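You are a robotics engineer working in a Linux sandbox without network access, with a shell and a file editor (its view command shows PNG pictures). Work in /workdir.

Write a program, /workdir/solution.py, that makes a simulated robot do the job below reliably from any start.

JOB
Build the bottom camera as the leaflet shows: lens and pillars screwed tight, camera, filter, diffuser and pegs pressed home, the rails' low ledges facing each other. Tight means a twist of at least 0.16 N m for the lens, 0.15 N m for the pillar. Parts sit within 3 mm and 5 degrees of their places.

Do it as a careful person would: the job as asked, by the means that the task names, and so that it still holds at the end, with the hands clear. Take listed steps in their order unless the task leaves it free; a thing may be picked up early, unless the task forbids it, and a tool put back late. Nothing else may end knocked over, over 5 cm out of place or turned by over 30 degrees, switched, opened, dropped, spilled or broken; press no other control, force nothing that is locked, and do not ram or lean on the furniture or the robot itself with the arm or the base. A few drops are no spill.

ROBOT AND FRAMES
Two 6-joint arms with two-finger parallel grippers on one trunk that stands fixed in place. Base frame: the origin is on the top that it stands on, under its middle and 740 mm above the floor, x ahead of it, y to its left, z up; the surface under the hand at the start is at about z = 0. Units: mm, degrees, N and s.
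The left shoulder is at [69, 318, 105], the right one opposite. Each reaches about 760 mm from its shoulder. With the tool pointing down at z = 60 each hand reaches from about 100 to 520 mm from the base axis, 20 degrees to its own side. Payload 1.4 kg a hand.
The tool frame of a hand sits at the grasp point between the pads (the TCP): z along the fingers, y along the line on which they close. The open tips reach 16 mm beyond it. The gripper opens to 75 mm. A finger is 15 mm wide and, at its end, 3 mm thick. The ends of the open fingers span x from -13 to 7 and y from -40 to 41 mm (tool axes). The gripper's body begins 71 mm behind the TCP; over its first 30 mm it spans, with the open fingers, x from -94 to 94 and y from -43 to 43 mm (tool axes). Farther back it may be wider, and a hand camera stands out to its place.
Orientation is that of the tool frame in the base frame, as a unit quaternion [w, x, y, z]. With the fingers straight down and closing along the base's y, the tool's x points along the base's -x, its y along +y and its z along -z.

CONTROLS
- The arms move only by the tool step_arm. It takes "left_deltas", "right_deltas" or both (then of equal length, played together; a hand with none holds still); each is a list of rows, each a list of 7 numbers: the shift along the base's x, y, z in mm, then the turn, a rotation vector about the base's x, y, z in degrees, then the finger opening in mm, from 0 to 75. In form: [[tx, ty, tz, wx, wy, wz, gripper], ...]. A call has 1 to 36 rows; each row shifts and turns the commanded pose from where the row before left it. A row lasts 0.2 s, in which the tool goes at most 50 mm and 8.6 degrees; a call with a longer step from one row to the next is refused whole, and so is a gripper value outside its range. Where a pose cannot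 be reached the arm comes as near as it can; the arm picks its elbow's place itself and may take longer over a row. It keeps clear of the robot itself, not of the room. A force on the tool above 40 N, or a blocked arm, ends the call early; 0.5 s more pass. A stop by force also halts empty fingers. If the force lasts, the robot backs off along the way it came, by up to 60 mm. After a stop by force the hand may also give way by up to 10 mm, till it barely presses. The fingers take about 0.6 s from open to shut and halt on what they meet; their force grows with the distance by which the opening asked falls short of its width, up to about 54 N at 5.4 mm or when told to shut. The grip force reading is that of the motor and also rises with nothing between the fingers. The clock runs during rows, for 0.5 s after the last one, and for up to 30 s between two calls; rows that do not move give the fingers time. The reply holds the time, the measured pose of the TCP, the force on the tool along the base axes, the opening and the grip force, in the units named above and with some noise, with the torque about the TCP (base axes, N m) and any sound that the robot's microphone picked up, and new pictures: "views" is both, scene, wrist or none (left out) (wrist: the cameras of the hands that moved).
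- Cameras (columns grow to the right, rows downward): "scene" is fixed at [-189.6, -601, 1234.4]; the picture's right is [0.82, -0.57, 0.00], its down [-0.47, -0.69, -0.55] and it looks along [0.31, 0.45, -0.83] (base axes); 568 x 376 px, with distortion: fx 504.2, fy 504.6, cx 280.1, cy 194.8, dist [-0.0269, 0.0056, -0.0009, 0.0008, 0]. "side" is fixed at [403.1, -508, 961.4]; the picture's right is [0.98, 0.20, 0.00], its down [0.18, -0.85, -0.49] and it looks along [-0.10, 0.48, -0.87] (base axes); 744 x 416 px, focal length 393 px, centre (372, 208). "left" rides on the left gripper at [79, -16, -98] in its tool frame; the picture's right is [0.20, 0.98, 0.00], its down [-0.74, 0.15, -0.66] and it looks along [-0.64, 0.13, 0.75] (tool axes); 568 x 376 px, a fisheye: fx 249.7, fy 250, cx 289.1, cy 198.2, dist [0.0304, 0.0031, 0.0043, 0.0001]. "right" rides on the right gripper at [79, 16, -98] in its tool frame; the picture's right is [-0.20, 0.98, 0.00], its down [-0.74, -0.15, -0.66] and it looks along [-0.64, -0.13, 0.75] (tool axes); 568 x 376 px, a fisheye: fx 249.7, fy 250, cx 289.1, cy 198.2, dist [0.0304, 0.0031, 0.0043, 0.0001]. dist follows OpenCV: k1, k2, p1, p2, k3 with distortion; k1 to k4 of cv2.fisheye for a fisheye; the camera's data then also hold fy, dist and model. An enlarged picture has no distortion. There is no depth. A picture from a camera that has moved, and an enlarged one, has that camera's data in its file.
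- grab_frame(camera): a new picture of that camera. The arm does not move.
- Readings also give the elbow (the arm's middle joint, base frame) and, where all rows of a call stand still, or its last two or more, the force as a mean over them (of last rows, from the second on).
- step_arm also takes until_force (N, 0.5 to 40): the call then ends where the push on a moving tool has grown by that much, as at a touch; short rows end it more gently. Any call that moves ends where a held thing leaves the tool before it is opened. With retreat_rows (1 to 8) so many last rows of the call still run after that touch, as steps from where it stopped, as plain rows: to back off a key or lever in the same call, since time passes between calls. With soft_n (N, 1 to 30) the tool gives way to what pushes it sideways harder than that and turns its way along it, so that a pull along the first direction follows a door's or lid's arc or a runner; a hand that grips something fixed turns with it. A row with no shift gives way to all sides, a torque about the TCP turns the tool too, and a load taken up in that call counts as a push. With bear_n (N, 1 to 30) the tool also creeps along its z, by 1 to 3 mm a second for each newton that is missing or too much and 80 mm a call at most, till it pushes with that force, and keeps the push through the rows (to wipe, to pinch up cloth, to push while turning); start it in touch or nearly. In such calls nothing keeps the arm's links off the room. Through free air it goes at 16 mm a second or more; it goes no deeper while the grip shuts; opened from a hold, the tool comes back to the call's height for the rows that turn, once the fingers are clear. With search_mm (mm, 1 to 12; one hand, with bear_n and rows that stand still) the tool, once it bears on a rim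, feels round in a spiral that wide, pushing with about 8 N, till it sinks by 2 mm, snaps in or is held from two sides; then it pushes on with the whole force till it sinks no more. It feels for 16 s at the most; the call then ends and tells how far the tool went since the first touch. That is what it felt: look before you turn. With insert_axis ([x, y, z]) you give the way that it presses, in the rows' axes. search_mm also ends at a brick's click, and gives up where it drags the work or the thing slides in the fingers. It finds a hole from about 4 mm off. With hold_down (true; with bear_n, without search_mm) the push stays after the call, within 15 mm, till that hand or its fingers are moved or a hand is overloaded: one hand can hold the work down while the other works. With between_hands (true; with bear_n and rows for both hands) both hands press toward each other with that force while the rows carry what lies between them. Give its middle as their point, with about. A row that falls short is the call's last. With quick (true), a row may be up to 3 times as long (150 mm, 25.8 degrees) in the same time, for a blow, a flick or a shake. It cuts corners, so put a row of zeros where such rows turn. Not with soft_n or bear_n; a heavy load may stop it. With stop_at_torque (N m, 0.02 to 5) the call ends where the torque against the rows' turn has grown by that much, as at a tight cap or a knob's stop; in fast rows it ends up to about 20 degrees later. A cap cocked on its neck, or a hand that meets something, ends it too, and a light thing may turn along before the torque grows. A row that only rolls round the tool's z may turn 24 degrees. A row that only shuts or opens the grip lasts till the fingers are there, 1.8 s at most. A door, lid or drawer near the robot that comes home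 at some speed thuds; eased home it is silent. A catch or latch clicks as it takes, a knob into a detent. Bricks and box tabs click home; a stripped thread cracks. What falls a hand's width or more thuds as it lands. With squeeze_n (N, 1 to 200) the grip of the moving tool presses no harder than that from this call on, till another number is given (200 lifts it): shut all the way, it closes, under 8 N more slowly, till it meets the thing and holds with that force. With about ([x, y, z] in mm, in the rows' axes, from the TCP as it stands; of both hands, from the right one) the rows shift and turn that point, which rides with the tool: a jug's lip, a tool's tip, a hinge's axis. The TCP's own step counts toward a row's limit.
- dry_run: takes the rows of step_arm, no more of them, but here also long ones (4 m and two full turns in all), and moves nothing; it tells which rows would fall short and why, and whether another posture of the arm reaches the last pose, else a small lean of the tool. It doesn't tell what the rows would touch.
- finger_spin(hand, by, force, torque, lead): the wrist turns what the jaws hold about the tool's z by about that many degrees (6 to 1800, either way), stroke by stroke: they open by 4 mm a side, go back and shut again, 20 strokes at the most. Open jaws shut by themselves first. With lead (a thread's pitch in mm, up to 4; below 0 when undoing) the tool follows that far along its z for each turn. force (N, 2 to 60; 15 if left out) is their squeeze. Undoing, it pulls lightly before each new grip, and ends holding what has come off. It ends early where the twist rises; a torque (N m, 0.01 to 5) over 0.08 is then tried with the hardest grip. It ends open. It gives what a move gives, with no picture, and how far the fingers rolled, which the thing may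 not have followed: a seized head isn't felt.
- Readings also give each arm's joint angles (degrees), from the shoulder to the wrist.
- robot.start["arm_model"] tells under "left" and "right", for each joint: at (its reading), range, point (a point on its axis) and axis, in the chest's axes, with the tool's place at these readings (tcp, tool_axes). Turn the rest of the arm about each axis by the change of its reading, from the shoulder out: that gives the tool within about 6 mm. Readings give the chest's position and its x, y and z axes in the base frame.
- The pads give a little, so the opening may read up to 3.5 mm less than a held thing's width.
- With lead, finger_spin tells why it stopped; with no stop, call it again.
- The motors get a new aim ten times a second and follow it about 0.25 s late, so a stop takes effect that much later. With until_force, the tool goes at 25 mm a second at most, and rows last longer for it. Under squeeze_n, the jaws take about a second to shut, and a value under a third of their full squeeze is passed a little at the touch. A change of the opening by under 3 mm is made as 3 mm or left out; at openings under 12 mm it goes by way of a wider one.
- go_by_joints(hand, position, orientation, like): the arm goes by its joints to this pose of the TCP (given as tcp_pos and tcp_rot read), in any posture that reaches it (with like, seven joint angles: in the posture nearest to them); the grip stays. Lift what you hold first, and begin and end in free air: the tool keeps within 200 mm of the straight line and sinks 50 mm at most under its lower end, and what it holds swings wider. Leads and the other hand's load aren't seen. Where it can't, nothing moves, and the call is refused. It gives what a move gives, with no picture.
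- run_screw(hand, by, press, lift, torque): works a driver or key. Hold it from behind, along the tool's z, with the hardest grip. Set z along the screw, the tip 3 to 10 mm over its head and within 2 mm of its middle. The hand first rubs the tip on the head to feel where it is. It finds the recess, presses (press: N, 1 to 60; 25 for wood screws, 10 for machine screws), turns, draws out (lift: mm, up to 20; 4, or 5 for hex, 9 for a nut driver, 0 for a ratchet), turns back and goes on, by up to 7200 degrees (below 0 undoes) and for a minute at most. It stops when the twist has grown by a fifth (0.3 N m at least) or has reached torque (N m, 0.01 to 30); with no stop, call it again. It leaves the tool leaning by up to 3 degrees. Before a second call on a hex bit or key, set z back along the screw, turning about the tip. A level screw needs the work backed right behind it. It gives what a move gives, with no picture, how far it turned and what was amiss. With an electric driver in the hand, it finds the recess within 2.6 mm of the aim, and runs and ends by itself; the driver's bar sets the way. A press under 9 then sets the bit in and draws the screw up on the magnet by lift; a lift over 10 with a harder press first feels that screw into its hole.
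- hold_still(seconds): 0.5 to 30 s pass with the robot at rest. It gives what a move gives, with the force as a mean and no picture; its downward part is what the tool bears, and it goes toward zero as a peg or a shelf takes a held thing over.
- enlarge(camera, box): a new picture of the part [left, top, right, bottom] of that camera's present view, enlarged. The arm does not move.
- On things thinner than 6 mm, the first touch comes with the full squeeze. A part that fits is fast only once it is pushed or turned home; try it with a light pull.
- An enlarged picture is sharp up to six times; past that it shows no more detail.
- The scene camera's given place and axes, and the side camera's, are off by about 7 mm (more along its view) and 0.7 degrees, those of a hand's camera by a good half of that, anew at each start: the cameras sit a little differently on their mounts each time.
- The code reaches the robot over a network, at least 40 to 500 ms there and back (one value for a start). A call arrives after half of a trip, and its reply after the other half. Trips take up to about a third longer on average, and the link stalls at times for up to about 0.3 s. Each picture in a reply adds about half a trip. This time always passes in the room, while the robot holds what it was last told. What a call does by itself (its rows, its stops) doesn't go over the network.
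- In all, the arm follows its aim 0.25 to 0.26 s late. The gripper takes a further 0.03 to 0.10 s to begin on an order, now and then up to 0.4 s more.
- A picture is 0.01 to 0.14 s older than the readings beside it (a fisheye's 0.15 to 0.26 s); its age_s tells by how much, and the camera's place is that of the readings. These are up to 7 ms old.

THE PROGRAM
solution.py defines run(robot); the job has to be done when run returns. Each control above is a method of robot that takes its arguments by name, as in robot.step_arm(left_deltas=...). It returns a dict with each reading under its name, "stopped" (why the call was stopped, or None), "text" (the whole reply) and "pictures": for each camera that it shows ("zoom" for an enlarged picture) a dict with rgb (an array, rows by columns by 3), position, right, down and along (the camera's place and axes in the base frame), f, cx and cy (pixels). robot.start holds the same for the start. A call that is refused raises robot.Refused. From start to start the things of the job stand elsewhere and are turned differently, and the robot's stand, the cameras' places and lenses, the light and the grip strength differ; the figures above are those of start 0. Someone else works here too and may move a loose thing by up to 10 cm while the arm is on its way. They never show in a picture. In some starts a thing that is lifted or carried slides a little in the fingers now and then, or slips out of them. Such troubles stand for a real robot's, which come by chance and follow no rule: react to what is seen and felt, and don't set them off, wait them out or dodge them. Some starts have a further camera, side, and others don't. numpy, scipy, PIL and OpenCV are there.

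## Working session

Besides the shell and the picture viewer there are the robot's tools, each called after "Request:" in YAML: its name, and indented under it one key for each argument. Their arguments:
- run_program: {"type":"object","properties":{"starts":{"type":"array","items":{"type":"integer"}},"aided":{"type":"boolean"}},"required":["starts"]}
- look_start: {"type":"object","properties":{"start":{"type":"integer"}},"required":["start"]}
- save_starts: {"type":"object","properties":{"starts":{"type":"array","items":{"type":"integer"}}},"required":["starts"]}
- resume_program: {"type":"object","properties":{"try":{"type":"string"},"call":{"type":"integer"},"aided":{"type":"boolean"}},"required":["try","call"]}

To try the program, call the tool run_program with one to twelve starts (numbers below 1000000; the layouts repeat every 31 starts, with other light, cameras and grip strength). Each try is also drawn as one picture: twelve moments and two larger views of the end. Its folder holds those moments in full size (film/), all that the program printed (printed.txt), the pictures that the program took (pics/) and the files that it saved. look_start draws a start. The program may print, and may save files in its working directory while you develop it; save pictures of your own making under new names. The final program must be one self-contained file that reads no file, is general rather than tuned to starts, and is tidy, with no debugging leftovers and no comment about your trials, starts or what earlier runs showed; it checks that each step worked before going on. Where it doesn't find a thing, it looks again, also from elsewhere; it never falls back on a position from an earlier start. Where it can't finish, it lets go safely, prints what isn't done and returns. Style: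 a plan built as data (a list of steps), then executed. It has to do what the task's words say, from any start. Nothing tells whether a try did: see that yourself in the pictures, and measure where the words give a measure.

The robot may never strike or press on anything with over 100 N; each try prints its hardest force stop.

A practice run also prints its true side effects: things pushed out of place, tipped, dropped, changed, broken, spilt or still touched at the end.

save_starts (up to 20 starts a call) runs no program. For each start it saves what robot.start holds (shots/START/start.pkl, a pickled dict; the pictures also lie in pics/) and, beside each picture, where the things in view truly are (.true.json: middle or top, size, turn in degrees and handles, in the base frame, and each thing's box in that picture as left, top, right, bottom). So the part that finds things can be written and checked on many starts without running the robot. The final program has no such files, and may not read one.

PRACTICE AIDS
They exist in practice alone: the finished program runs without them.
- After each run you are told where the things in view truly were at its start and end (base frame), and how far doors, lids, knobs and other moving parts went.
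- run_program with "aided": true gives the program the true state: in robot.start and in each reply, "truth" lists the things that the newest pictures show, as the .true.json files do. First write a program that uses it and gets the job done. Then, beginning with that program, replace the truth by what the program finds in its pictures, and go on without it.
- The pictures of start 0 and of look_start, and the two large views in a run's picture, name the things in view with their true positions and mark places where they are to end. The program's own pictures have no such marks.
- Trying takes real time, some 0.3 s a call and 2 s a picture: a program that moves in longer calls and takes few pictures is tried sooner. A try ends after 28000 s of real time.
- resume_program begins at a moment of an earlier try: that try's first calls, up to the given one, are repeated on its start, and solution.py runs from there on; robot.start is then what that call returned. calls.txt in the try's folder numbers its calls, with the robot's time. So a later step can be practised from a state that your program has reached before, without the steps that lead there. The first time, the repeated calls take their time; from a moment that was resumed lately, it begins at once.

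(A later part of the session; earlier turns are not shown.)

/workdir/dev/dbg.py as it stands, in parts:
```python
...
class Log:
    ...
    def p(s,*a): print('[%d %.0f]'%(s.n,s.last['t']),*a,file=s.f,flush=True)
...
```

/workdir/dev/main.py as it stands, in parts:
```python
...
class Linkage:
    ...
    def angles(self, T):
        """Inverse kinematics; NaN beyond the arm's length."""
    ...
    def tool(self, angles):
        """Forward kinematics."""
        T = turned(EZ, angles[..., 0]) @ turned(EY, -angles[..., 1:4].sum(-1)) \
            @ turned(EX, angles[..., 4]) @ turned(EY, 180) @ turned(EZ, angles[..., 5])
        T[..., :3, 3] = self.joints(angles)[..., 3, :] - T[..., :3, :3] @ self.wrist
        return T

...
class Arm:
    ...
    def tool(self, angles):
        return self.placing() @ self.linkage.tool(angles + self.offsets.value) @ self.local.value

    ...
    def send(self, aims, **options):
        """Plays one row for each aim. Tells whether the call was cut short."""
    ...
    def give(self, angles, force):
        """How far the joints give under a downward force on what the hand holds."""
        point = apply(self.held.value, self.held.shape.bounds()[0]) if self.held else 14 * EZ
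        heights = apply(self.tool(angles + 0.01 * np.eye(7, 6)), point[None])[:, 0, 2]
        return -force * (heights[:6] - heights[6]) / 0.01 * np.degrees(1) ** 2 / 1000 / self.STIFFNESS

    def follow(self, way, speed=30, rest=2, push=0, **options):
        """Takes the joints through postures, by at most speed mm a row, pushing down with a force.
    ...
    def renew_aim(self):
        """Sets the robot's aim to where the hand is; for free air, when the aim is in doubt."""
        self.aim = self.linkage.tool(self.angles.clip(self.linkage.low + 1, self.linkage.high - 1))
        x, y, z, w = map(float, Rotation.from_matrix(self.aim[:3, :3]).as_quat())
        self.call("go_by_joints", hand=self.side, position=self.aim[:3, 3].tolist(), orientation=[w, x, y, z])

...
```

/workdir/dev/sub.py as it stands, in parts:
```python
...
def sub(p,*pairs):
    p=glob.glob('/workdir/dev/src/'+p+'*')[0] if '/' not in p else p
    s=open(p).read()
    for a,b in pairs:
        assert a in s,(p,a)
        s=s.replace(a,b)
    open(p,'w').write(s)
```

```bash
cd /workdir; cat dev/src/5_parts* dev/src/6_world* dev/src/7_route*
```

```text
# ---------------------------------------------------------------- parts

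@dataclass(eq=False)
class Grasp:
    tool: np.ndarray    # the tool's pose in the part's frame
    width: float
    cost: float
    mounts: bool        # whether the part can be mounted while held so


def grasps(centre, width, tilts, depth=6, yaws=(0,), mount_tilt=40):
    """Grasps that close on centre, depth beyond the TCP, leaning about the closing line."""
    return [Grasp(pose(centre) @ turned(EZ, yaw) @ turned(EY, 180 - tilt) @ pose((0, 0, -depth)),
                  width, min(abs(tilt), abs(abs(tilt) - 90)) / 30, abs(tilt) <= mount_tilt)
            for yaw in yaws for tilt in tilts]


def lying(radius):
    return pose((0, 0, radius), (0, 90, 0))


@dataclass(eq=False)
class Kind:
    name: str
    shape: Shape
    symmetry: int       # how many turns about z leave it the same; ROUND for any
    weight: float
    grasps: list
    rests: list = field(default_factory=lambda: [pose()])   # how it can lie on the table

    @property
    def turns(self):
        return turned(EZ, np.arange(self.symmetry) * 360 / self.symmetry)


ROUND = 24
UPRIGHT_TILTS = (0, 10, -10, 20, -20, 30, -30)
ANY_TILTS = UPRIGHT_TILTS + tuple(s * t for t in (40, 48, 55, 62, 75, 90, 105, 120) for s in (1, -1))

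BASE = Kind("base", base_shape(), 2, 9, [])
CAMERA = Kind("camera", camera_shape(), 4, 1.5, grasps((0, 0, 24), 44, UPRIGHT_TILTS))
LENS = Kind("lens", lens_shape(), ROUND, 1, grasps((0, 0, 29), 34, ANY_TILTS, 7, mount_tilt=30),
            [pose(), lying(17)])
FILTER = Kind("filter", filter_shape(), ROUND, 0.2, grasps((0, 0, 7), 38, UPRIGHT_TILTS, 11))
PILLAR = Kind("pillar", pillar_shape(), ROUND, 1,
              grasps((0, 0, 66), 26, UPRIGHT_TILTS, 4) + grasps((0, 0, 54), 26, ANY_TILTS[7:], 9, mount_tilt=0),
              [pose(), lying(13)])
PLATE = Kind("plate", plate_shape(), 2, 2,
             grasps((0, 0, 12), 50, UPRIGHT_TILTS[:5], 11, range(0, 180, 15)))
LIGHT = Kind("ring light", light_shape(), ROUND, 1.5, grasps((0, 36, 21), 20, UPRIGHT_TILTS, 8, (0, 180)))
DIFFUSER = Kind("diffuser", diffuser_shape(), ROUND, 0.5, grasps((0, 33.7, 13), 25, UPRIGHT_TILTS, 12, (0, 180)))
PEG = Kind("peg", peg_shape(), ROUND, 0.6, grasps((0, 0, 42), 14, ANY_TILTS[:11], 6, mount_tilt=50), [lying(7)])
RAIL = Kind("rail", rail_shape(), 1, 0.5, grasps((0, 0, 7), 14, ANY_TILTS[:9], 11, (0, 180)))


def resting(shift, turn):
    """Standard deviations for a thing that lies flat."""
    return shift, shift, 0.15, 0.15, 0.15, turn


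class Part(Unknown):
    """A thing whose pose is tracked: on the table, in a hand, or on the base."""

    def __init__(self, state, kind, T, sigma, parent=None):
        self.kind, self.shape = kind, kind.shape
        super().__init__(state, T, sigma, parent)

    def spread(self, sigma):
        """In a hand the part turns about the pads, elsewhere about its middle."""
        pivot = 8 * EZ if isinstance(self.parent, Arm) else apply(self.value, self.shape.bounds()[0])
        root = adjoint(pose(pivot - self.value[:3, 3])) * sigma
        return root @ root.T

    def play(self):
        """By how much the part may move unseen: in a hand, on the assembly, or on the table."""
        if isinstance(self.parent, Arm):
            return 4, 0.4, 4, 1.5, 9, 4
        return (1.5, 1.5, 3, 2.5, 2.5, 3) if self.parent else resting(7, 9)

    @property
    def middle(self):
        return apply(self.pose, self.shape.bounds()[0])

    def outline(self):
        """Corners of the part's solids, in the base frame."""
        signs = np.array(list(itertools.product((-1, 1), repeat=3)))
        return apply(self.pose, np.vstack([c + signs * half for c, half, _, _ in self.shape.solids]))


# ---------------------------------------------------------------- the cell

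class Cell:
    """What is known of the arms and of the things round them, and how it is kept up to date."""

    def __init__(self, robot):
        self.robot, self.state = robot, State()
        self.arms = [Arm(robot, side, self.state) for side in ("left", "right")]
        self.parts, self.room = [], []

    def add(self, kind, T, sigma):
        self.parts.append(Part(self.state, kind, T, sigma))
        return self.parts[-1]

    def obstacles(self, arm, without=(), alone=False):
        """Everything that an arm must keep clear of, but for the parts named."""
        column = Shape().solid((-50, -50, 0), (50, 50, 135), True).solid((-40, -100, 0), (40, 100, 20))
        mast = Shape().solid((-55, -55, 0), (55, 55, 130), True).solid((-200, -40, 130), (35, 40, 900))
        posed = [(pose(), mast)] + [(each.mount.value, column) for each in self.arms] + self.room
        for other in self.arms:
            if other is not arm and not alone:
                hand = apply(other.pose, np.array([(0, 0, -20), (-44, 0, -75), (65, 0, -105), (-44, 0, -150)]))
                for centre in np.vstack([other.limbs(other.angles)[0], hand]):
                    posed.append((pose(centre), Shape().solid((-55,) * 3, (55,) * 3, True)))
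        return Obstacles(posed + [(part.pose, part.shape) for part in self.parts
                                  if part not in without and part is not arm.held])

    def covered(self, arm, part):
        """A test of which points, in the camera's frame, other things than part hide."""
        camera = arm.camera_place.pose
        centre, radius = part.shape.bounds()
        towards = apply(inv(camera) @ part.pose, centre)
        screens = [(inv(arm.camera_place.value), Fingers(float(arm.reading("grip_width"))))]
        for other in self.parts:
            T, (middle, size) = inv(camera) @ other.pose, other.shape.bounds()
            middle = apply(T, middle)
            share = np.clip(middle @ towards / (towards @ towards), 0, 1)
            if other is not part and norm(middle - share * towards) < size + radius * min(2 * share, 1):
                screens.append((T, other.shape))

        def hidden(points):
            return np.any([shape.hides(inv(T)[:3, 3], apply(inv(T), points), 0.7 if i == 0 else -0.3)
                           for i, (T, shape) in enumerate(screens)], axis=0)
        return hidden

    def observe(self, arm, view, part, hidden=None, least_quality=0.38, play=None):
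        """Fits a part in a picture and, if that is convincing, learns from it.

        Where the fit is doubtful, it tries whether the part has moved by about play."""
        expected, J, covariance = self.state.relative(arm.camera_place, part)
        centre = part.shape.bounds()[0]
        ray = inv(expected)[:3, 3] - centre
        noise = np.diag([0.12, 0.12, 0.12, 0.3, 0.3, 0.3]) ** 2
        noise[:3, :3] += np.outer(ray, ray) * 0.003 ** 2
        noise = adjoint(pose(centre)) @ noise @ adjoint(pose(centre)).T
        hidden = hidden or self.covered(arm, part)
        fit = view.fit(part.shape, expected, covariance + noise, hidden)
        if play and fit and (fit.quality < 0.55 or fit.surprise > 15):
            moved = J[:, part.index] @ part.spread(play) @ J[:, part.index].T
            other = view.fit(part.shape, expected, covariance + noise + moved, hidden)
            if other and other.quality > max(0.45, fit.quality + 0.1 - 0.005 * fit.surprise):
                part.loosen(play)
                fit = other
        if fit is None or fit.quality < least_quality or fit.surprise > 40:
            return None
        self.state.update(J, fit.information, fit.pull, noise)
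        return fit

    def look(self, arm, wanted=(), points=None):
        """Takes a picture, fits the parts near its middle, and tells which wanted ones it missed."""
        if points is None and wanted:
            points = np.vstack([part.outline() for part in wanted])
        view = arm.picture(points)
        to_camera = inv(arm.camera_place.pose)
        others = [part for part in self.parts if part not in wanted and view.shows(apply(to_camera, part.middle))]
        others.sort(key=lambda part: norm(apply(to_camera, part.middle)) / part.shape.bounds()[1])
        missed = [part for part in wanted if not self.observe(arm, view, part, play=part.play())]
        for part in others[:4]:
            self.observe(arm, view, part, least_quality=0.6)
        return missed

    def calibrate_hand(self, arm):
        """Finds how the camera sits on the hand from the outline of its fingers."""
        for opening in (75, 40):
            shape = Fingers(arm.set_grip(opening))
            fingers = Part(self.state, Kind("fingers", shape, 1, 0, []), np.eye(4), np.zeros(6), arm)
            view = arm.picture(apply(arm.pose, np.array([(0, -55, -10), (0, 55, -10)])))
            self.observe(arm, view, fingers, lambda points: np.zeros(len(points), bool))

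    # Paths

    def load(self, arm):
        """Balls, in the tool frame, that fill what the hand holds."""
        if arm.held:
            balls = arm.held.shape.balls()
            return np.c_[apply(arm.held.value, balls[:, :3]), balls[:, 3]]

    def vantage(self, arm, target, distance, anew=False):
        """A posture from which the arm's camera sees a point well; anew, from another side."""
        count = 1500
        camera = turned(EZ, RANDOM.uniform(-180, 180, count)) @ turned(EX, RANDOM.uniform(125, 180, count)) \
            @ turned(EZ, RANDOM.uniform(-180, 180, count))
        camera = pose(target) @ camera @ pose(np.outer(RANDOM.uniform(0.85, 1.3, count), -distance * EZ)) \
            @ turned(EX, -20)
        postures = arm.solve(camera @ inv(arm.camera_place.value))
        good = (arm.linkage.slack(postures) > 5) & (np.abs(postures[:, 4]) < 60)
        postures, sights = postures[good], unit(camera[good, :3, 3] - target)
        if not len(postures):
            return None
        gaps = np.minimum(*arm.gaps(postures, self.obstacles(arm), 75, self.load(arm)))
        cost = norm(postures - arm.angles, axis=1) + 1e6 * (gaps < 25)
        if anew:
            cost += 600 * (sights @ unit(arm.camera_place.pose[:3, 3] - target) - 0.7).clip(0)
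        return postures[cost.argmin()] if cost.min() < 1e6 else None

    def travel(self, arm, goal, speed=35):
        """Takes an arm to a joint posture along a path that keeps clear of everything."""
        obstacles, start = self.obstacles(arm), arm.angles.copy()
        opening, load = float(arm.reading("grip_width")), self.load(arm)
        ends = np.array([start, goal])
        end_gaps = np.minimum(*arm.gaps(ends, obstacles, opening, load))
        end_places = arm.tool(ends)[:, :3, 3]

        def free(a, b):
            way = np.linspace(a, b, int(np.abs(b - a) @ (1, 1, 0.8, 0.6, 0.6, 0.3) / 2.5) + 2)
            places = arm.tool(way)[:, :3, 3]
            from_ends = norm(places[:, None] - end_places, axis=2)
            needed = np.minimum(25, (end_gaps - 2 + 0.2 * from_ends).min(1))
            gaps = np.minimum(*arm.gaps(way, obstacles, opening, load))
            return (gaps >= needed).all()

        arm.sag[:] = 0
        arm.follow(np.repeat(connect(start, goal, free, arm.linkage)[1:], 2, axis=0), speed, rest=1)


def connect(start, goal, free, linkage):
    """A short chain of postures from start to goal with free links; grows a tree from each end."""
    if free(start, goal):
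        return [start, goal]
    trees = [[[start]], [[goal]]]
    for attempt in range(600):
        grown, other = trees[attempt % 2], trees[1 - attempt % 2]
        root = grown[RANDOM.integers(len(grown))]
        if attempt % 3:
            posture = root[-1] + RANDOM.uniform(0.3, 2) * RANDOM.normal((0, 8, 3, 0, 0, 0), (8, 8, 10, 14, 10, 14))
        else:
            posture = start + RANDOM.random(6) * (goal - start)
            posture[1:4] = RANDOM.normal((100, -100, 45), 20)
            root = min(grown, key=lambda chain: norm(chain[-1] - posture))
        if linkage.slack(posture) < 3 or abs(posture[4]) > 70 or not free(root[-1], posture):
            continue
        grown.append(root + [posture])
        for chain in sorted(other, key=lambda chain: norm(chain[-1] - posture))[:2]:
            if free(posture, chain[-1]):
                way = (grown[-1] + chain[::-1])[::-1 if attempt % 2 else 1]
                short = [way[0]]
                while len(way) > 1:
                    way = way[next(i for i in range(len(way) - 1, 0, -1) if i == 1 or free(way[0], way[i])):]
                    short.append(way[0])
                return short
    raise Trouble("no free path")


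# ---------------------------------------------------------------- routes

LIFT = 25       # how high a part is raised before it is carried off
PLAY = 13       # how much wider than a part the fingers open


def clear_of(T, share=1):
    """Where an open hand waits before it takes a grasp T, or a share of the way there."""
    return raised(T @ pose(-28 * share * EZ), 17 * share)


def hold_costs(cell, arm, part, T, obstacles):
    """How awkward it is to hold a part at T, for each grasp and turn; infinite if impossible."""
    kind = part.kind
    tools = T @ kind.turns @ np.array([grasp.tool for grasp in kind.grasps])[:, None]
    angles = arm.solve(np.array([tools, clear_of(tools, 0.35), clear_of(tools), raised(tools, LIFT)]))
    slack = arm.linkage.slack(angles).min(0)
    costs = np.where(slack > 3, (15 - slack).clip(0) / 6 + (angles[0, ..., 4] / 45) ** 2, np.inf)
    costs += np.array([[grasp.cost] for grasp in kind.grasps]) + 8 * np.abs(tools[..., 2, 1])
    fit = np.isfinite(costs)
    if fit.any():
        gaps = arm.gaps(angles[:3, fit].reshape(-1, 6), obstacles, kind.grasps[0].width + PLAY)
        near, far = np.reshape(gaps, (2, 3, -1)).min(1)
        room = np.minimum(near - 1, (far - 6) / 2)
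        costs[fit] += np.where(room > 0, (5 - room).clip(0) / 3, np.inf)
    return costs


def stopovers(cell, part, obstacles, count):
    """Random poses in which a part can rest on the free table."""
    rests, balls = part.kind.rests, part.shape.balls()
    places = pose(RANDOM.uniform((120, -450, 0), (480, 450, 0), (2000, 3))) \
        @ turned(EZ, RANDOM.uniform(0, 360, 2000)) @ np.array(rests)[RANDOM.integers(len(rests), size=2000)]
    free = obstacles.gaps(apply(places, balls[:, :3]), balls[:, 3], floor=-99) > 22
    return list(places[free][:count])


def route(cell, part, goal):
    """The cheapest legs (arm, grasp, pose) that bring a part to its goal."""
    obstacles = {arm: cell.obstacles(arm, [part], alone=True) for arm in cell.arms}
    holds = list(itertools.product(cell.arms, part.kind.grasps))

    def costs_at(T):
        return np.concatenate([hold_costs(cell, arm, part, T, obstacles[arm]).min(1) for arm in cell.arms])

    places, table = [], np.zeros((0, len(holds)))
    if isinstance(part.parent, Arm):
        first = np.array([0 if arm.held is part and arm.grasp is grasp else np.inf for arm, grasp in holds])
    else:
        first = costs_at(part.pose)
    last = 2 * costs_at(goal) + [0 if grasp.mounts else np.inf for _, grasp in holds]
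    for count, good_enough in ((0, 7), (40, 14), (80, 20), (160, np.inf)):
        more = stopovers(cell, part, obstacles[cell.arms[0]], count)
        places, table = places + more, np.vstack([table, *map(costs_at, more)])
        reached, legs = first.copy(), [[] for _ in holds]
        for _ in range(2 if places else 0):
            arrivals = reached + table
            departures = arrivals.min(1)[:, None] + table + 5
            before = list(legs)
            for hold in np.flatnonzero(departures.min(0) < reached):
                place = departures[:, hold].argmin()
                came_by = arrivals[place].argmin()
                reached[hold], legs[hold] = departures[place, hold], before[came_by] + [(*holds[came_by], places[place])]
        best = (reached + last).argmin()
        if (reached + last)[best] < good_enough:
            route.cost = (reached + last)[best]
            return legs[best] + [(*holds[best], goal)]
    raise Trouble(f"no way to bring the {part.kind.name} to its place")
```

```bash
cd /workdir; cat dev/src/8_hand* dev/src/90_mount*; cat dev/dbg.py; cat solution.py; cat dev/build.py dev/sub.py dev/L.sh
```

```text
# ---------------------------------------------------------------- handling

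PARKED = {"left": np.array([60, 110, -100, 30, 0, 0.0]), "right": np.array([-60, 110, -100, 30, 0, 0.0])}


def park(cell, arms):
    for arm in arms:
        if np.abs(arm.angles - PARKED[arm.side]).max() > 5:
            cell.travel(arm, PARKED[arm.side])


def make_room(cell, arm):
    park(cell, [other for other in cell.arms if other is not arm])


def easiest_turn(cell, arm, part, grasp, T):
    """Of the turns that leave a part at T looking the same, the best one for a given grasp."""
    costs = hold_costs(cell, arm, part, T, cell.obstacles(arm, [part]))[part.kind.grasps.index(grasp)]
    if not np.isfinite(costs.min()):
        raise Trouble(f"the {part.kind.name} can't be held there")
    rolls = arm.solve(T @ part.kind.turns @ grasp.tool)[:, 5]
    return part.kind.turns[np.argmin(costs + np.nan_to_num(np.abs(rolls - arm.angles[5])) / 200)]


def see(cell, arm, part, *others):
    """Looks at a part, which has to show, and at others, which may be hidden."""
    if arm.held and arm.reading("grip_width") < arm.grasp.width - 6:
        raise Trouble(f"the {arm.held.kind.name} has slipped out of the hand")
    if not part.parent and lean(part.pose) > 45:
        part.loosen(resting(0.8, 0.8))
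    if part in cell.look(arm, [part, *others]) and part in cell.look(arm, [part, *others]):
        raise Trouble(f"the {part.kind.name} is not where it was")


def home_in(cell, arm, target, point, watched, tolerance, rise=8, tries=8):
    """Looks and comes down until a point of the tool is at the pose that target() gives."""
    for attempt in range(tries + 1):
        see(cell, arm, *watched)
        miss = difference(arm.pose @ pose(point), target() @ pose(point))
        cell.robot.p('      miss', miss, 'sag', arm.sag)
        if attempt == tries or norm(miss * (1, 1, 0.5, 0.3, 0.3, 0.2)) < tolerance * (1 + 0.06 * attempt):
            return
        arm.come_down(target(), point, rise, 0.5 if attempt else 0.8)


def approach(cell, arm, part, grasp, turn):
    """Brings the open hand round a part."""
    arm.grasp, tool = grasp, turn @ grasp.tool
    make_room(cell, arm)
    arm.set_grip(grasp.width + PLAY)
    cell.travel(arm, arm.solve(clear_of(part.pose @ tool)))
    see(cell, arm, part)
    arm.glide(clear_of(part.pose @ tool, 0.5), 8)
    home_in(cell, arm, lambda: raised(part.pose @ tool, 0.5), 8 * EZ, [part], 1.5, rise=6, tries=4)


def shut(arm, part, grasp, squeeze=Arm.FULL_SQUEEZE):
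    if not -5 < arm.set_grip(0, squeeze) - grasp.width < 3:
        raise Trouble(f"the {part.kind.name} is not between the fingers")


def pick(cell, arm, part, grasp):
    turn = easiest_turn(cell, arm, part, grasp, part.pose)
    approach(cell, arm, part, grasp, turn)
    shut(arm, part, grasp)
    offset = twist(inv(arm.pose) @ part.pose @ turn @ grasp.tool) * (1, 0, 1, 0, 1, 0)
    part.reset(motion(offset) @ inv(grasp.tool), (1, 0.5, 1, 0.7, 1, 1), arm)
    arm.held = part
    arm.glide(raised(arm.pose, LIFT))
    see(cell, arm, part)


def draw_back(arm):
    """Opens the hand and takes it off what it held, as far as it reaches."""
    arm.set_grip(arm.grasp.width + PLAY)
    arm.sag[:] = 0
    way = arm.solve(np.array([clear_of(arm.pose, share) for share in np.linspace(0, 1, 6)]))
    arm.follow([arm.angles, *way[arm.linkage.slack(way) > -1]], 12)


def set_down(cell, arm, T):
    """Rests the held part on the table."""
    part = arm.held
    T = T @ easiest_turn(cell, arm, part, arm.grasp, T)

    def target(height):
        return raised(T, height) @ inv(part.value)

    cell.travel(arm, arm.solve(target(LIFT)))
    home_in(cell, arm, lambda: target(6), part.value[:3, 3], [part], 2, tries=3)
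    arm.glide(target(-1), 4, push=part.kind.weight + 2)
    T[:2, 3] = part.pose[:2, 3]
    arm.held = None
    part.reset(T, resting(1.5, 2))
    draw_back(arm)
    see(cell, arm, part)


def fetch(cell, part, goal):
    """Gets a part into a hand that can mount it at goal, and returns that arm."""
    legs = route(cell, part, goal)
    cell.robot.p('ROUTE', part.kind.name, [(a.side, part.kind.grasps.index(g), twist(T).round()) for a, g, T in legs], round(route.cost, 1))
    for arm, grasp, T in legs:
        if arm.held is not part:
            pick(cell, arm, part, grasp)
        if T is goal:
            return arm
        set_down(cell, arm, T)


# ---------------------------------------------------------------- mounting

@dataclass(eq=False)
class Step:
    """One part's place in the assembly, and how it is fixed there."""
    kind: Kind
    on: Kind            # what carries it
    place: np.ndarray   # its final pose on that
    free: float         # from this height above its place on, it touches nothing
    seat: float = 0     # at this height it rests before it is fixed
    fix: object = None
    thread: float = 0   # degrees from the start of its thread to the end
    squeeze: float = 0  # a grip that slips at twice the twist that counts as tight


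FEELING = [(0, 0), (0, 0), (1.5, 0), (-1.5, 0), (0, 1.5), (0, -1.5), (3, 0), (-3, 0)]
STROKE_STEP = 7.5
STROKE_TURNS = turned(EZ, -np.arange(0, 720, STROKE_STEP))
TIGHT = 0.26        # twist read at the wrist, the wrist's own friction included


def lower_in(cell, arm, step, support):
    """Lowers the held part into its seat; where it doesn't sink, tries again a little aside."""
    part = arm.held
    place = step.place @ easiest_turn(cell, arm, part, arm.grasp, support.pose @ step.place)
    point, watched = part.value[:3, 3], [part, support]

    def target(height, aside=(0, 0)):
        return support.pose @ place @ pose((*aside, height)) @ inv(part.value)

    cell.travel(arm, arm.solve(target(step.free + 18)))
    for aside in FEELING:
        home_in(cell, arm, lambda: target(step.free + 6, aside), point, watched, 0.7)
        cell.robot.rel(part, support.pose @ place, 'hover')
        arm.glide(target(step.seat, aside), 3, rest=0)
        arm.glide(target(step.seat, aside), 3, push=part.kind.weight + 4)
        part.loosen((0.7, 0.2, 0.7, 0.5, 1, 0.5))
        see(cell, arm, *watched)
        T = inv(support.pose @ place) @ part.pose
        cell.robot.rel(part, support.pose @ place, 'down')
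        if T[2, 3] < step.seat + 2 and lean(T) < 3.5 and norm(T[:2, 3]) < 4:
            arm.held = None
            part.reset(place @ pose(step.seat * EZ), (0.4, 0.4, 0.5, 0.4, 0.4, 0.5), support)
            return
        arm.glide(target(step.free + 9), 6)
    raise Trouble(f"the {part.kind.name} doesn't go into its seat")


def ease_open(arm):
    """Lets go of a fixed part without ever pulling at it; a light pull undoes a press fit."""
    arm.follow([arm.angles], 8, rest=0, push=3)
    arm.set_grip(arm.grasp.width + PLAY)


def bear_down(arm):
    """Pushes ever harder until a snap is heard, lets go, and tells whether it was."""
    arm.heard.clear()
    posture = arm.angles.copy()
    for force in (10, 16, 22, 27, 31, 34):
        arm.follow([posture], 5, push=force)
        arm.robot.p('   PUSH', force, arm.reading('force'), arm.pose[:3, 3], arm.heard)
        if "snap" in arm.heard:
            break
    ease_open(arm)
    return arm.heard[-1:] == ["snap"]


def press(cell, arm, part, step):
    if not bear_down(arm):
        raise Trouble(f"the {part.kind.name} doesn't snap home")
    part.nudge(np.r_[-step.seat * EZ, 0, 0, 0])


def arcs(cell, arm, part, grasp):
    """The unbroken runs of clockwise turns through which a hand can keep a grasp on a part."""
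    angles = arm.solve(part.pose @ STROKE_TURNS @ grasp.tool)
    good = arm.linkage.slack(angles) > 5
    if good.any():
        gaps = arm.gaps(angles[good], cell.obstacles(arm, [part], alone=True), grasp.width + PLAY)
        good[good] = np.minimum(*gaps) > 3
    return [list(run) for free, run in itertools.groupby(range(len(good)), good.__getitem__) if free]


def sweep(arm, part, start, end, **options):
    """Takes the hand round a part's axis, from one of the STROKE_TURNS to another."""
    turns = STROKE_TURNS[np.linspace(start, end, abs(end - start) + 1).round().astype(int)]
    arm.follow(arm.solve(part.pose @ turns @ arm.grasp.tool), 45, **options)


def screw(cell, arm, part, step):
    """Turns a part home, stroke by stroke, with a grip that slips once it is tight."""
    ease_open(arm)
    choices = [(hand, grasp, arc) for hand in cell.arms for grasp in part.kind.grasps if grasp.mounts
               for arc in arcs(cell, hand, part, grasp)]
    if not choices:
        raise Trouble(f"the {part.kind.name} can't be turned")
    hand, grasp, arc = max(choices, key=lambda choice: len(choice[2]) - 5 * choice[1].cost
                           + 4 * (choice[0] is arm) + 3 * (choice[1] is arm.grasp))
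    first, middle, squeeze, to_go = arc[0], arc[len(arc) // 2], step.squeeze, step.thread
    if hand is arm and grasp is arm.grasp:
        at = arc[norm(arm.solve(part.pose @ STROKE_TURNS[arc] @ grasp.tool) - arm.angles, axis=1).argmin()]
    else:
        draw_back(arm)
        hand.heard, arm, at = arm.heard, hand, middle
        approach(cell, arm, part, grasp, STROKE_TURNS[at])
    while to_go > -400:
        sweep(arm, part, at, first, rest=1)
        home_in(cell, arm, lambda: part.pose @ STROKE_TURNS[first] @ grasp.tool, 8 * EZ,
                [part, part.parent], 1.5, rise=5, tries=3)
        if arm.heard[-1:] == ["pop"]:
            shut(arm, part, grasp)
            bear_down(arm)
        cell.robot.p('   ', to_go, cell.robot.tr(part), cell.robot.tr(part.parent))
        at = min(arc[-1], first + int(max(to_go, 0) / STROKE_STEP) + 6)
        shut(arm, part, grasp, squeeze)
        sweep(arm, part, first, at, rest=3, push=9)
        felt = arm.reading("wrist_torque")[2]
        arm.robot.p('   STROKE', at - first, felt, arm.reading('force'), arm.heard[-2:])
        ease_open(arm)
        to_go -= (at - first) * STROKE_STEP
        part.value[2, 3] = step.place[2, 3] + step.seat * max(0, to_go / step.thread)
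        part.loosen((0, 0, 0.5, 0, 0, 0))
        if to_go < 0:
            if felt > TIGHT and arm.heard[-1:] != ["pop"]:
                sweep(arm, part, at, middle)
                return arm
            squeeze *= 1.1
    raise Trouble(f"the {part.kind.name} doesn't get tight")


def mount(cell, step, part, support):
    arm = fetch(cell, part, support.pose @ step.place)
    lower_in(cell, arm, step, support)
    if step.fix:
        arm = step.fix(cell, arm, part, step) or arm
    draw_back(arm)
    part.loosen((1, 1, 1.5, 1, 1, 1))
    see(cell, arm, part, support)
    cell.robot.rel(part, support.pose @ step.place, 'END')


import sys,os,time,pickle; sys.path.insert(0,'/workdir/dev'); sys.path.insert(0,'/workdir')
os.environ['OMP_NUM_THREADS']=os.environ['OPENBLAS_NUM_THREADS']='1'
import main
from main import *
cv2.setNumThreads(1)
np.set_printoptions(precision=2,suppress=True,linewidth=200)
KINDS={'camera base':BASE,'camera':CAMERA,'lens':LENS,'lens filter':FILTER,'pillar':PILLAR,'brass peg':PEG,'carrier plate':PLATE,'ring light':LIGHT,'diffuser ring':DIFFUSER,'board rail':RAIL}
def truepose(t):
    R=turned(EZ,t['yaw'])@turned(EY,90 if t['tilt']>45 else 0); return pose(np.array(t['centre'])-R[:3,2]*t['size'][2]/2)@R
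class Log:
    def __init__(s,robot):
        s.robot=robot; s.start=robot.start; s.Refused=robot.Refused; s.last=robot.start; s.n=0; s.truth=robot.start.get('truth'); s.f=open('log.txt','w'); s.g=open('texts.txt','w'); s.pic=0
    def p(s,*a): print('[%d %.0f]'%(s.n,s.last['t']),*a,file=s.f,flush=True)
    def tr(s,p): return terr(None,s,p).split(' est')[0]
    def rel(s,p,goal,tag=''): s.p('   REL',tag,twist(inv(goal)@p.pose),s.tr(p))
    def __getattr__(s,n):
        def f(**k):
            r=getattr(s.robot,n)(**k); s.n+=1
            if 'left_tcp_pos' in r: s.last=r
            if r.get('truth'): s.truth=r['truth']
            x=[l for l in r['text'].split('\n') if not l.startswith(('left','right','chest','t:','truth','picture')) and l.strip()]
            if n in('enlarge','grab_frame'): x=[]
            print(s.n,n,{a:((len(b),np.sum(b,0)[:6].round(1).tolist()) if 'deltas' in a else b) for a,b in k.items() if a!='box'},x,*[(h[0],r[h+'_joint angles'],r[h+'_force'],r[h+'_wrist_torque'],r[h+'_grip_width']) for h in ('left','right') if h+'_force' in r and (h+'_deltas' in k or k.get('hand')==h)],file=s.g,flush=True)
            if x: s.p('   TEXT',n,' | '.join(x)[:400])
            return r
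        return f
def overlay(cell,arm,view,parts):
    im=np.ascontiguousarray((255*(view.rgb[:,:,::-1]/255)**.75).astype(np.uint8))
    for part in parts:
        T=inv(arm.camera_place.pose)@part.pose; P,_=part.shape.edges(inv(T)[:3,3],view.focal[0]); X=apply(T,P); X=X[view.shows(X)]
        if len(X) and not isinstance(part.shape,Fingers): X=X[~cell.covered(arm,part)(X)]
        for u in view.pixels(X): cv2.circle(im,tuple((u*16).astype(int)),18,(0,0,255) if part.parent is not arm else (255,0,255),-1,cv2.LINE_AA,4)
    return im
def hook(R):
    os.makedirs('ov',exist_ok=True)
    obs,fit0=Cell.observe,View.fit
    def fit(s,*a,**k): R.fit=fit0(s,*a,**k); return R.fit
    def observe(s,arm,view,part,*a,**k):
        before=inv(arm.camera_place.pose)@part.pose; t0=time.process_time()
        r=obs(s,arm,view,part,*a,**k); f=R.fit
        if f: R.p('     obs',part.kind.name,'OK ' if r else 'BAD','q%.2f n%d s%.0f'%(f.quality,f.count,f.surprise),difference(arm.camera_place.pose@f.pose,arm.camera_place.pose@before),'%.2fs'%(time.process_time()-t0))
        view.__dict__.setdefault('seen',[]).append(part)
        cv2.imwrite('ov/%04d.jpg'%R.n,overlay(s,arm,view,view.seen),[1,85])
        return r
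    Cell.observe=observe; View.fit=fit
def terr(cell,R,part):
    T=[t for t in R.truth or [] if KINDS.get(t['name']) is part.kind]
    if not T: return 'no truth'
    c=apply(part.pose,EZ*T[0]['size'][2]/2); t=min(T,key=lambda t:norm(c-t['centre']))
    I=lambda v:np.array(v,int).tolist()
    return f"{part.kind.name} {I(t['centre'])} yaw {I(t['yaw'])} tilt {t['tilt']} z {I(t['foot_top_z'])} est {c.round(1)} lean {lean(part.pose):.1f}"
def save(cell,R,name):
    for o in [cell]+cell.arms: o.robot=None
    pickle.dump((cell,R.n),open(f'{name}.pkl','wb'))
    for o in [cell]+cell.arms: o.robot=R
    R.p('CHECKPOINT',name)
def load(R,path):
    cell,R.n=pickle.load(open('/workdir/runs/'+path,'rb'))
    for o in [cell]+cell.arms: o.robot=R
    K={k.name:k for k in KINDS.values()}
    for p in cell.parts: p.kind=K[p.kind.name]; p.shape=p.kind.shape
    return cell
def part(cell,kind,k=0): return [p for p in cell.parts if p.kind.name==kind][k]
def resync(cell,R,p):
    T=[t for t in R.truth if KINDS.get(t['name']) is p.kind]
    t=min(T,key=lambda t:norm(p.middle-t['centre'])); p.reset(truepose(t),resting(1,1))
def rel(cell,R,p,goal):
    R.p('   REL',p.kind.name,twist(inv(goal)@p.pose),'|',terr(cell,R,p).split(' est')[0])
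def st(R,a,tag=''):
    R.p('   ST',tag,'pos',a.pose[:3,3],'aim-read',difference(a.aim,a.read_pose()),'F',a.reading('force'),'T',a.reading('wrist_torque'),'w',a.reading('grip_width'),a.reading('grasp_force'))
def bring(cell,R,p,goal):
    t=time.process_time(); legs=route(cell,p,goal()); R.p('ROUTE',[(a.side,n,twist(T).round()) for a,n,T in legs],round(route.cost,1),round(time.process_time()-t,1))
    for a,n,T in legs[:-1]:
        pick(cell,a,p,n); R.p(terr(cell,R,p), twist(p.value@p.kind.grasps[n].tool))
        set_down(cell,a,n,T); R.p(terr(cell,R,p))
    a,n,_=legs[-1]
    pick(cell,a,p,n); R.p(terr(cell,R,p), twist(p.value@p.kind.grasps[n].tool))
    turn=easiest_turn(cell,a,p,n,goal()); return a,n,turn,lambda h: raised(goal()@turn,h)@inv(p.value)
import sys; sys.path.insert(0,'/workdir/dev')
from dbg import *
def run(robot):
    R=Log(robot); hook(R); cell=load(R,'014_start0/c3.pkl')
    for a in cell.arms: a.lead=np.zeros(6); a.heard=[]; a.grasp=None
    base,cam=part(cell,'base'),part(cell,'camera')
    cam.reset(pose((0,0,14)),[.3]*6,base)
    cell.add(PEG,pose((468,350.5,6)),resting(1,1))
    PLAN=[Step(LENS,CAMERA,pose((0,0,41)),4,3.3,screw,1440,21),
      Step(FILTER,LENS,pose((0,0,40)),8,1.2,press),
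      *[Step(PILLAR,BASE,pose((72*a,54*b,14)),12,5,screw,1440,32) for a,b in CORNERS],
      Step(PLATE,BASE,pose((0,0,94)),13),
      Step(LIGHT,PLATE,pose((0,0,6)),10),
      Step(DIFFUSER,LIGHT,pose((0,0,20)),8,1.2,press),
      *[Step(PEG,PLATE,pose((64*a,28*b,-2)),8,1.2,press) for a,b in CORNERS],
      *[Step(RAIL,PLATE,turned(EZ,y)@pose((0,28,56)),9) for y in (0,180)]]
    done=[]
    for i,step in enumerate(PLAN):
        sup=part(cell,step.on.name)
        p=min([p for p in cell.parts if p.kind is step.kind and p not in done],key=lambda p:norm(p.middle-sup.middle)); done.append(p)
        R.p('STEP',step.kind.name)
        for attempt in range(3):
          try: mount(cell,step,p,sup); break
          except Trouble as e:
            R.p('TROUBLE',e)
            for a in cell.arms:
                if np.abs(a.angles-PARKED[a.side]).max()>5:
                    if a.held and a.reading('grip_width')>5: a.glide(raised(a.pose,20)); continue
                    a.held=None; a.follow([a.angles],5); draw_back(a); a.picture()
            if p.parent is sup: break
            if not any(a.held for a in cell.arms):
                R.grab_frame(camera='scene'); R.p(R.tr(p)); resync(cell,R,p)
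                if lean(p.pose)>45: 
                  old=p.pose.copy(); a=cell.arms[0]; cell.travel(a,cell.vantage(a,p.middle,200)); best=None; v=a.picture(p.outline())
                  for y in (0,90,180,270):
                    T=pose(p.middle)@turned(EZ,y)@pose(-p.middle)@old
                    f=v.fit(p.shape,inv(a.camera_place.pose)@T,np.diag([3,3,3,3,3,3.])**2,cell.covered(a,p))
                    if f and (best is None or f.quality>best[0]): best=(f.quality,T)
                  p.reset(best[1],resting(2,3))
        else: return
        save(cell,R,'d%d'%i)
import glob,sys
src=''.join(open(f).read() for f in sorted(glob.glob('/workdir/dev/src/[0-9]*.py')))
open('/workdir/dev/main.py','w').write(src.rstrip()+'\n')
import glob
def sub(p,*pairs):
    p=glob.glob('/workdir/dev/src/'+p+'*')[0] if '/' not in p else p
    s=open(p).read()
    for a,b in pairs:
        assert a in s,(p,a)
        s=s.replace(a,b)
    open(p,'w').write(s)
#!/bin/bash
# usage: L.sh [run dir glob] ; prints the log without successful observations
d=$(ls -d /workdir/runs/${1:-*} | tail -1)
grep -vE "obs [a-z ]* OK" $d/log.txt | cut -c1-${2:-200}; cat $d/printed.txt | tail -12
```

```bash
cd /workdir/dev; cat > /tmp/e1.py <<'EOF'
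from sub import sub
sub('4_arm',
('''    def follow(self, way, speed=30, rest=2, push=0, **options):
        """Takes the joints through postures, by at most speed mm a row, pushing down with a force.

        The aim leads each joint by what friction, the load and the push take of it."""''',
'''    def follow(self, way, speed=30, rest=2, push=0, gently=False):
        """Takes the joints through postures, by at most speed mm a row, pushing down with a force.

        The aim leads each joint by what friction, the load and the push take of it; gently, the
        lead of a joint that turns round changes by and by."""'''),
('''            end = posture + self.lead + self.sag + self.give(posture, push)
            end = end.clip(self.linkage.low + 0.2, self.linkage.high - 0.2)''',
'''            if gently:
                self.lead = np.clip(step / 0.25, -1, 1) * self.DEAD_BAND
            end = posture + self.lead + self.sag + self.give(posture, push)
            end = end.clip(self.linkage.low + 1.5, self.linkage.high - 1.5)'''),
('''self.send(aims + aims[-1:] * rest, **options):''','''self.send(aims + aims[-1:] * rest):'''),
('''        self.sag = np.clip(self.sag + (goal - self.angles) * learning, -1.5, 1.5)
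''','''        self.sag += (goal - self.angles) * learning
        if np.abs(self.sag).max() > 2:
            self.renew_aim()
'''),
('''        self.aim = self.linkage.tool(self.angles.clip(self.linkage.low + 1, self.linkage.high - 1))
''','''        self.aim = self.linkage.tool(self.angles.clip(self.linkage.low + 2, self.linkage.high - 2))
        self.lead, self.sag = np.zeros((2, 6))
'''))
sub('6_world',
('''2, axis=0), speed, rest=1)
''','''2, axis=0), speed, rest=1)
        if np.abs(arm.angles - goal).max() > 2:
            self.robot.p('RENEW', arm.angles - goal)
            arm.renew_aim()
            arm.follow([goal])
'''))
EOF
python /tmp/e1.py; grep -n "search\|bear_n" ../runs/*/solution.py | head; grep -h "search" ../runs/*/texts.txt | cut -c1-600 | head; ls ../runs; cat geo.py; cat ../runs/011_start0/solution.py
```

```text
../runs/012_start0/solution.py:15:    a.send([a.aim]*15,bear_n=8,insert_axis=[0,0,-1]); st(R,a,'bear'); cell.look(a,[cam,base]); rel(cell,R,cam,goal()@turn)
../runs/013_start0/solution.py:15:    a.send([a.aim]*15,bear_n=8,insert_axis=[0,0,-1]); st(R,a,'bear'); cell.look(a,[cam,base]); rel(cell,R,cam,goal()@turn)
002_start0
003_start2
003_start6
003_start9
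004_start0
005_start0
005_start7
006_start0
007_start0
008_start0
009_start0
010_start0
011_start0
012_start0
013_start0
014_start0
015_start0
016_start0
017_start0
018_start0
019_start0
020_start0
021_start0
022_start0
023_start0
024_start0
025_start0
026_start0
027_start0
import sys; sys.path.insert(0,'/workdir/dev')
from dbg import *
import json,glob
def pic(f):
    j=json.load(open(f[:-4]+'.json')); j['rgb']=cv2.imread(f)[:,:,::-1].copy(); return j
def gather(run,ck,kind,minq=.5):
    cell,_=pickle.load(open(f'/workdir/runs/{run}/{ck}.pkl','rb')); out=[]
    for f in sorted(glob.glob(f'/workdir/runs/{run}/pics/*zoom.png')):
        v=View(pic(f))
        for a in cell.arms:
            M=v.read_pose@inv(a.read_camera); q=a.linkage.angles(M)
            if np.isnan(q).any() or a.linkage.slack(q)<0: continue
            a.angles=q; a.reply={a.side+'_grip_width':75}
            for p in cell.parts:
                T=inv(a.camera_place.pose)@p.pose
                if p.kind.name!=kind or not v.shows(apply(T,p.shape.bounds()[0]),-100) or norm(T[:3,3])>330: continue
                ft=v.fit(p.shape,T,np.diag([2,2,2,.7,.7,.7])**2,cell.covered(a,p))
                if ft and ft.quality>minq: out.append((v,ft.pose,inv(a.camera_place.value),f))
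    return out
def score(shape,D):
    S=[]
    for v,T,F,f in D:
        hid=lambda X:Fingers(75).hides(inv(F)[:3,3],apply(inv(F),X))
        ft=v.fit(shape,T,np.diag([.3,.3,.3,.1,.1,.1])**2*1.0,hid) if 0 else fit2(v,shape,T,hid)
        P,A=shape.edges(inv(ft)[:3,3],v.focal[0]); X=apply(ft,P); m=v.shows(X)&~hid(X); uv,n=v.project_edges(ft,P[m],A[m]); o,s=v.edges_across(uv,n,5)
        px=v.focal[0]/norm(ft[:3,3]); S.append((np.minimum(s/6,1)*np.exp(-(o/(0.5+.15*px))**2/2)).max(1))
    return np.concatenate(S).mean()
def fit2(v,shape,T,hid):
    se=View.search; View.search=lambda *a:([],1)
    f=v.fit(shape,T,np.diag([1,1,1,.5,.5,.5])**2,hid); View.search=se
    return f.pose if f else T
def scan(make,par,steps,D,rounds=2):
    for r in range(rounds):
        for k,st in steps.items():
            vs=par[k]+st*np.arange(-2,3)/(1+r); sc=[score(make(**{**par,k:x}),D) for x in vs]; par[k]=float(vs[np.argmax(sc)])
            if r==rounds-1: print(k,round(par[k],2),(np.array(sc)*1000).round())
    return par
if __name__=='__main__':
    def base(h=14,sr=4,st=26,ch=1.2,sx=72,sy=54,inner=22.65,outer=28.25,top=23.2,ro=1):
        shape = Shape()
        shape.box((-88, -70, 0), (88, 70, h), rounding=ro, crease=False)
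        for a, b in CORNERS:
            shape.cylinder(sr, h, st-ch, (sx * a, sy * b), ends=())
            shape.cylinder(sr, st-ch, st, (sx * a, sy * b), top_radius=sr-ch*.7, ends=(1,))
        for side in turned(EZ, [0, 90, 180, 270]):
            out, across = side[:3, 0], side[:3, 1]
            ends = apply(side, np.array([(inner, -outer, h), (outer, outer, top)]))
            shape.solid(ends.min(0), ends.max(0))
            for reach, normal in ((outer, out), (inner, -out)):
                for z, widths in ((h, (99, 99)), (top, (9, 5.6))):
                    middle = out * reach + z * EZ
                    shape.line(middle - across * reach, middle + across * reach, normal, EZ, widths=widths)
        return shape
    D=gather('011_start0','c1','base'); print(len(D))
    par=dict(h=14,sr=4,st=26,ch=1.2,sx=72,sy=54,inner=22.65,outer=28.25,top=23.2,ro=1)
    print(scan(base,par,dict(st=1,top=.6,inner=.2,outer=.2,h=1,sr=.3,ch=.3,sx=.4,sy=.4,ro=.3),D,3))
import sys; sys.path.insert(0,'/workdir/dev')
from dbg import *
def ring(c,r): return c+r*np.array([[1,0,0],[-1,0,0],[0,1,0],[0,-1,0],[0,0,1.]])
def run(robot):
    R=Log(robot); hook(R); cell=Cell(R)
    import lay; os.chdir('/workdir'); TT=lay.things(0); os.chdir(CWD)
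    for t in TT: cell.add(KINDS[t['name']],truepose(t),resting(1,1))
    cell.room.append((pose((520,160,0),(0,0,-8)),Shape().solid((0,-230,0),(200,230,320))))
    cell.room.append((pose((457,425,0),(0,0,8)),Shape().solid((-22,-105,0),(22,105,14))))
    base=[p for p in cell.parts if p.kind is BASE][0]
    for a in cell.arms:
        a.renew_aim(); cell.calibrate_hand(a); a.set_grip(75)
    L,Rr=cell.arms
    park={L:np.array([60,110,-100,30,0,0.]),Rr:np.array([-60,110,-100,30,0,0.])}
    for a in cell.arms: cell.travel(a,park[a])
    for a in cell.arms:
        for k in range(5):
            q=cell.vantage(a,base.middle,260 if k<2 else 200,anew=True)
            if q is None: continue
            cell.travel(a,q); R.p('look',a.side,q); cell.look(a,[base])
            if k>1 and a is L:
                for s in CORNERS[k-2:k]: a.picture(ring(apply(base.pose,np.array([72*s[0],54*s[1],20.])),10))
        near=sorted(cell.parts,key=lambda p:norm(p.middle-a.linkage.foot))[:9:2 if a is L else 3]
        for p in near:
            q=cell.vantage(a,p.middle,220)
            if q is None: continue
            cell.travel(a,q); R.p('look',a.side,p.kind.name,q); cell.look(a,[p],ring(p.middle,110))
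        R.p(a.side,'mount',twist(a.placing()),'offs',a.offsets.value,'cam',difference(a.camera_place.value,a.read_camera),'local',twist(a.local.value))
        if a is L:
            q=np.array([-14,110,-105,72,0,0.]); cell.travel(a,q); a.picture()
            for u in (190,290,390):
              for v in (60,150): R.enlarge(camera='left',box=[u-60,v-55,u+60,v+55])
        cell.travel(a,park[a])
    for p in cell.parts: R.p(terr(cell,R,p))
    save(cell,R,'c1')
CWD=os.getcwd()Traceback (most recent call last):
  File "/tmp/e1.py", line 1, in <module>
    from sub import sub
ModuleNotFoundError: No module named 'sub'
```

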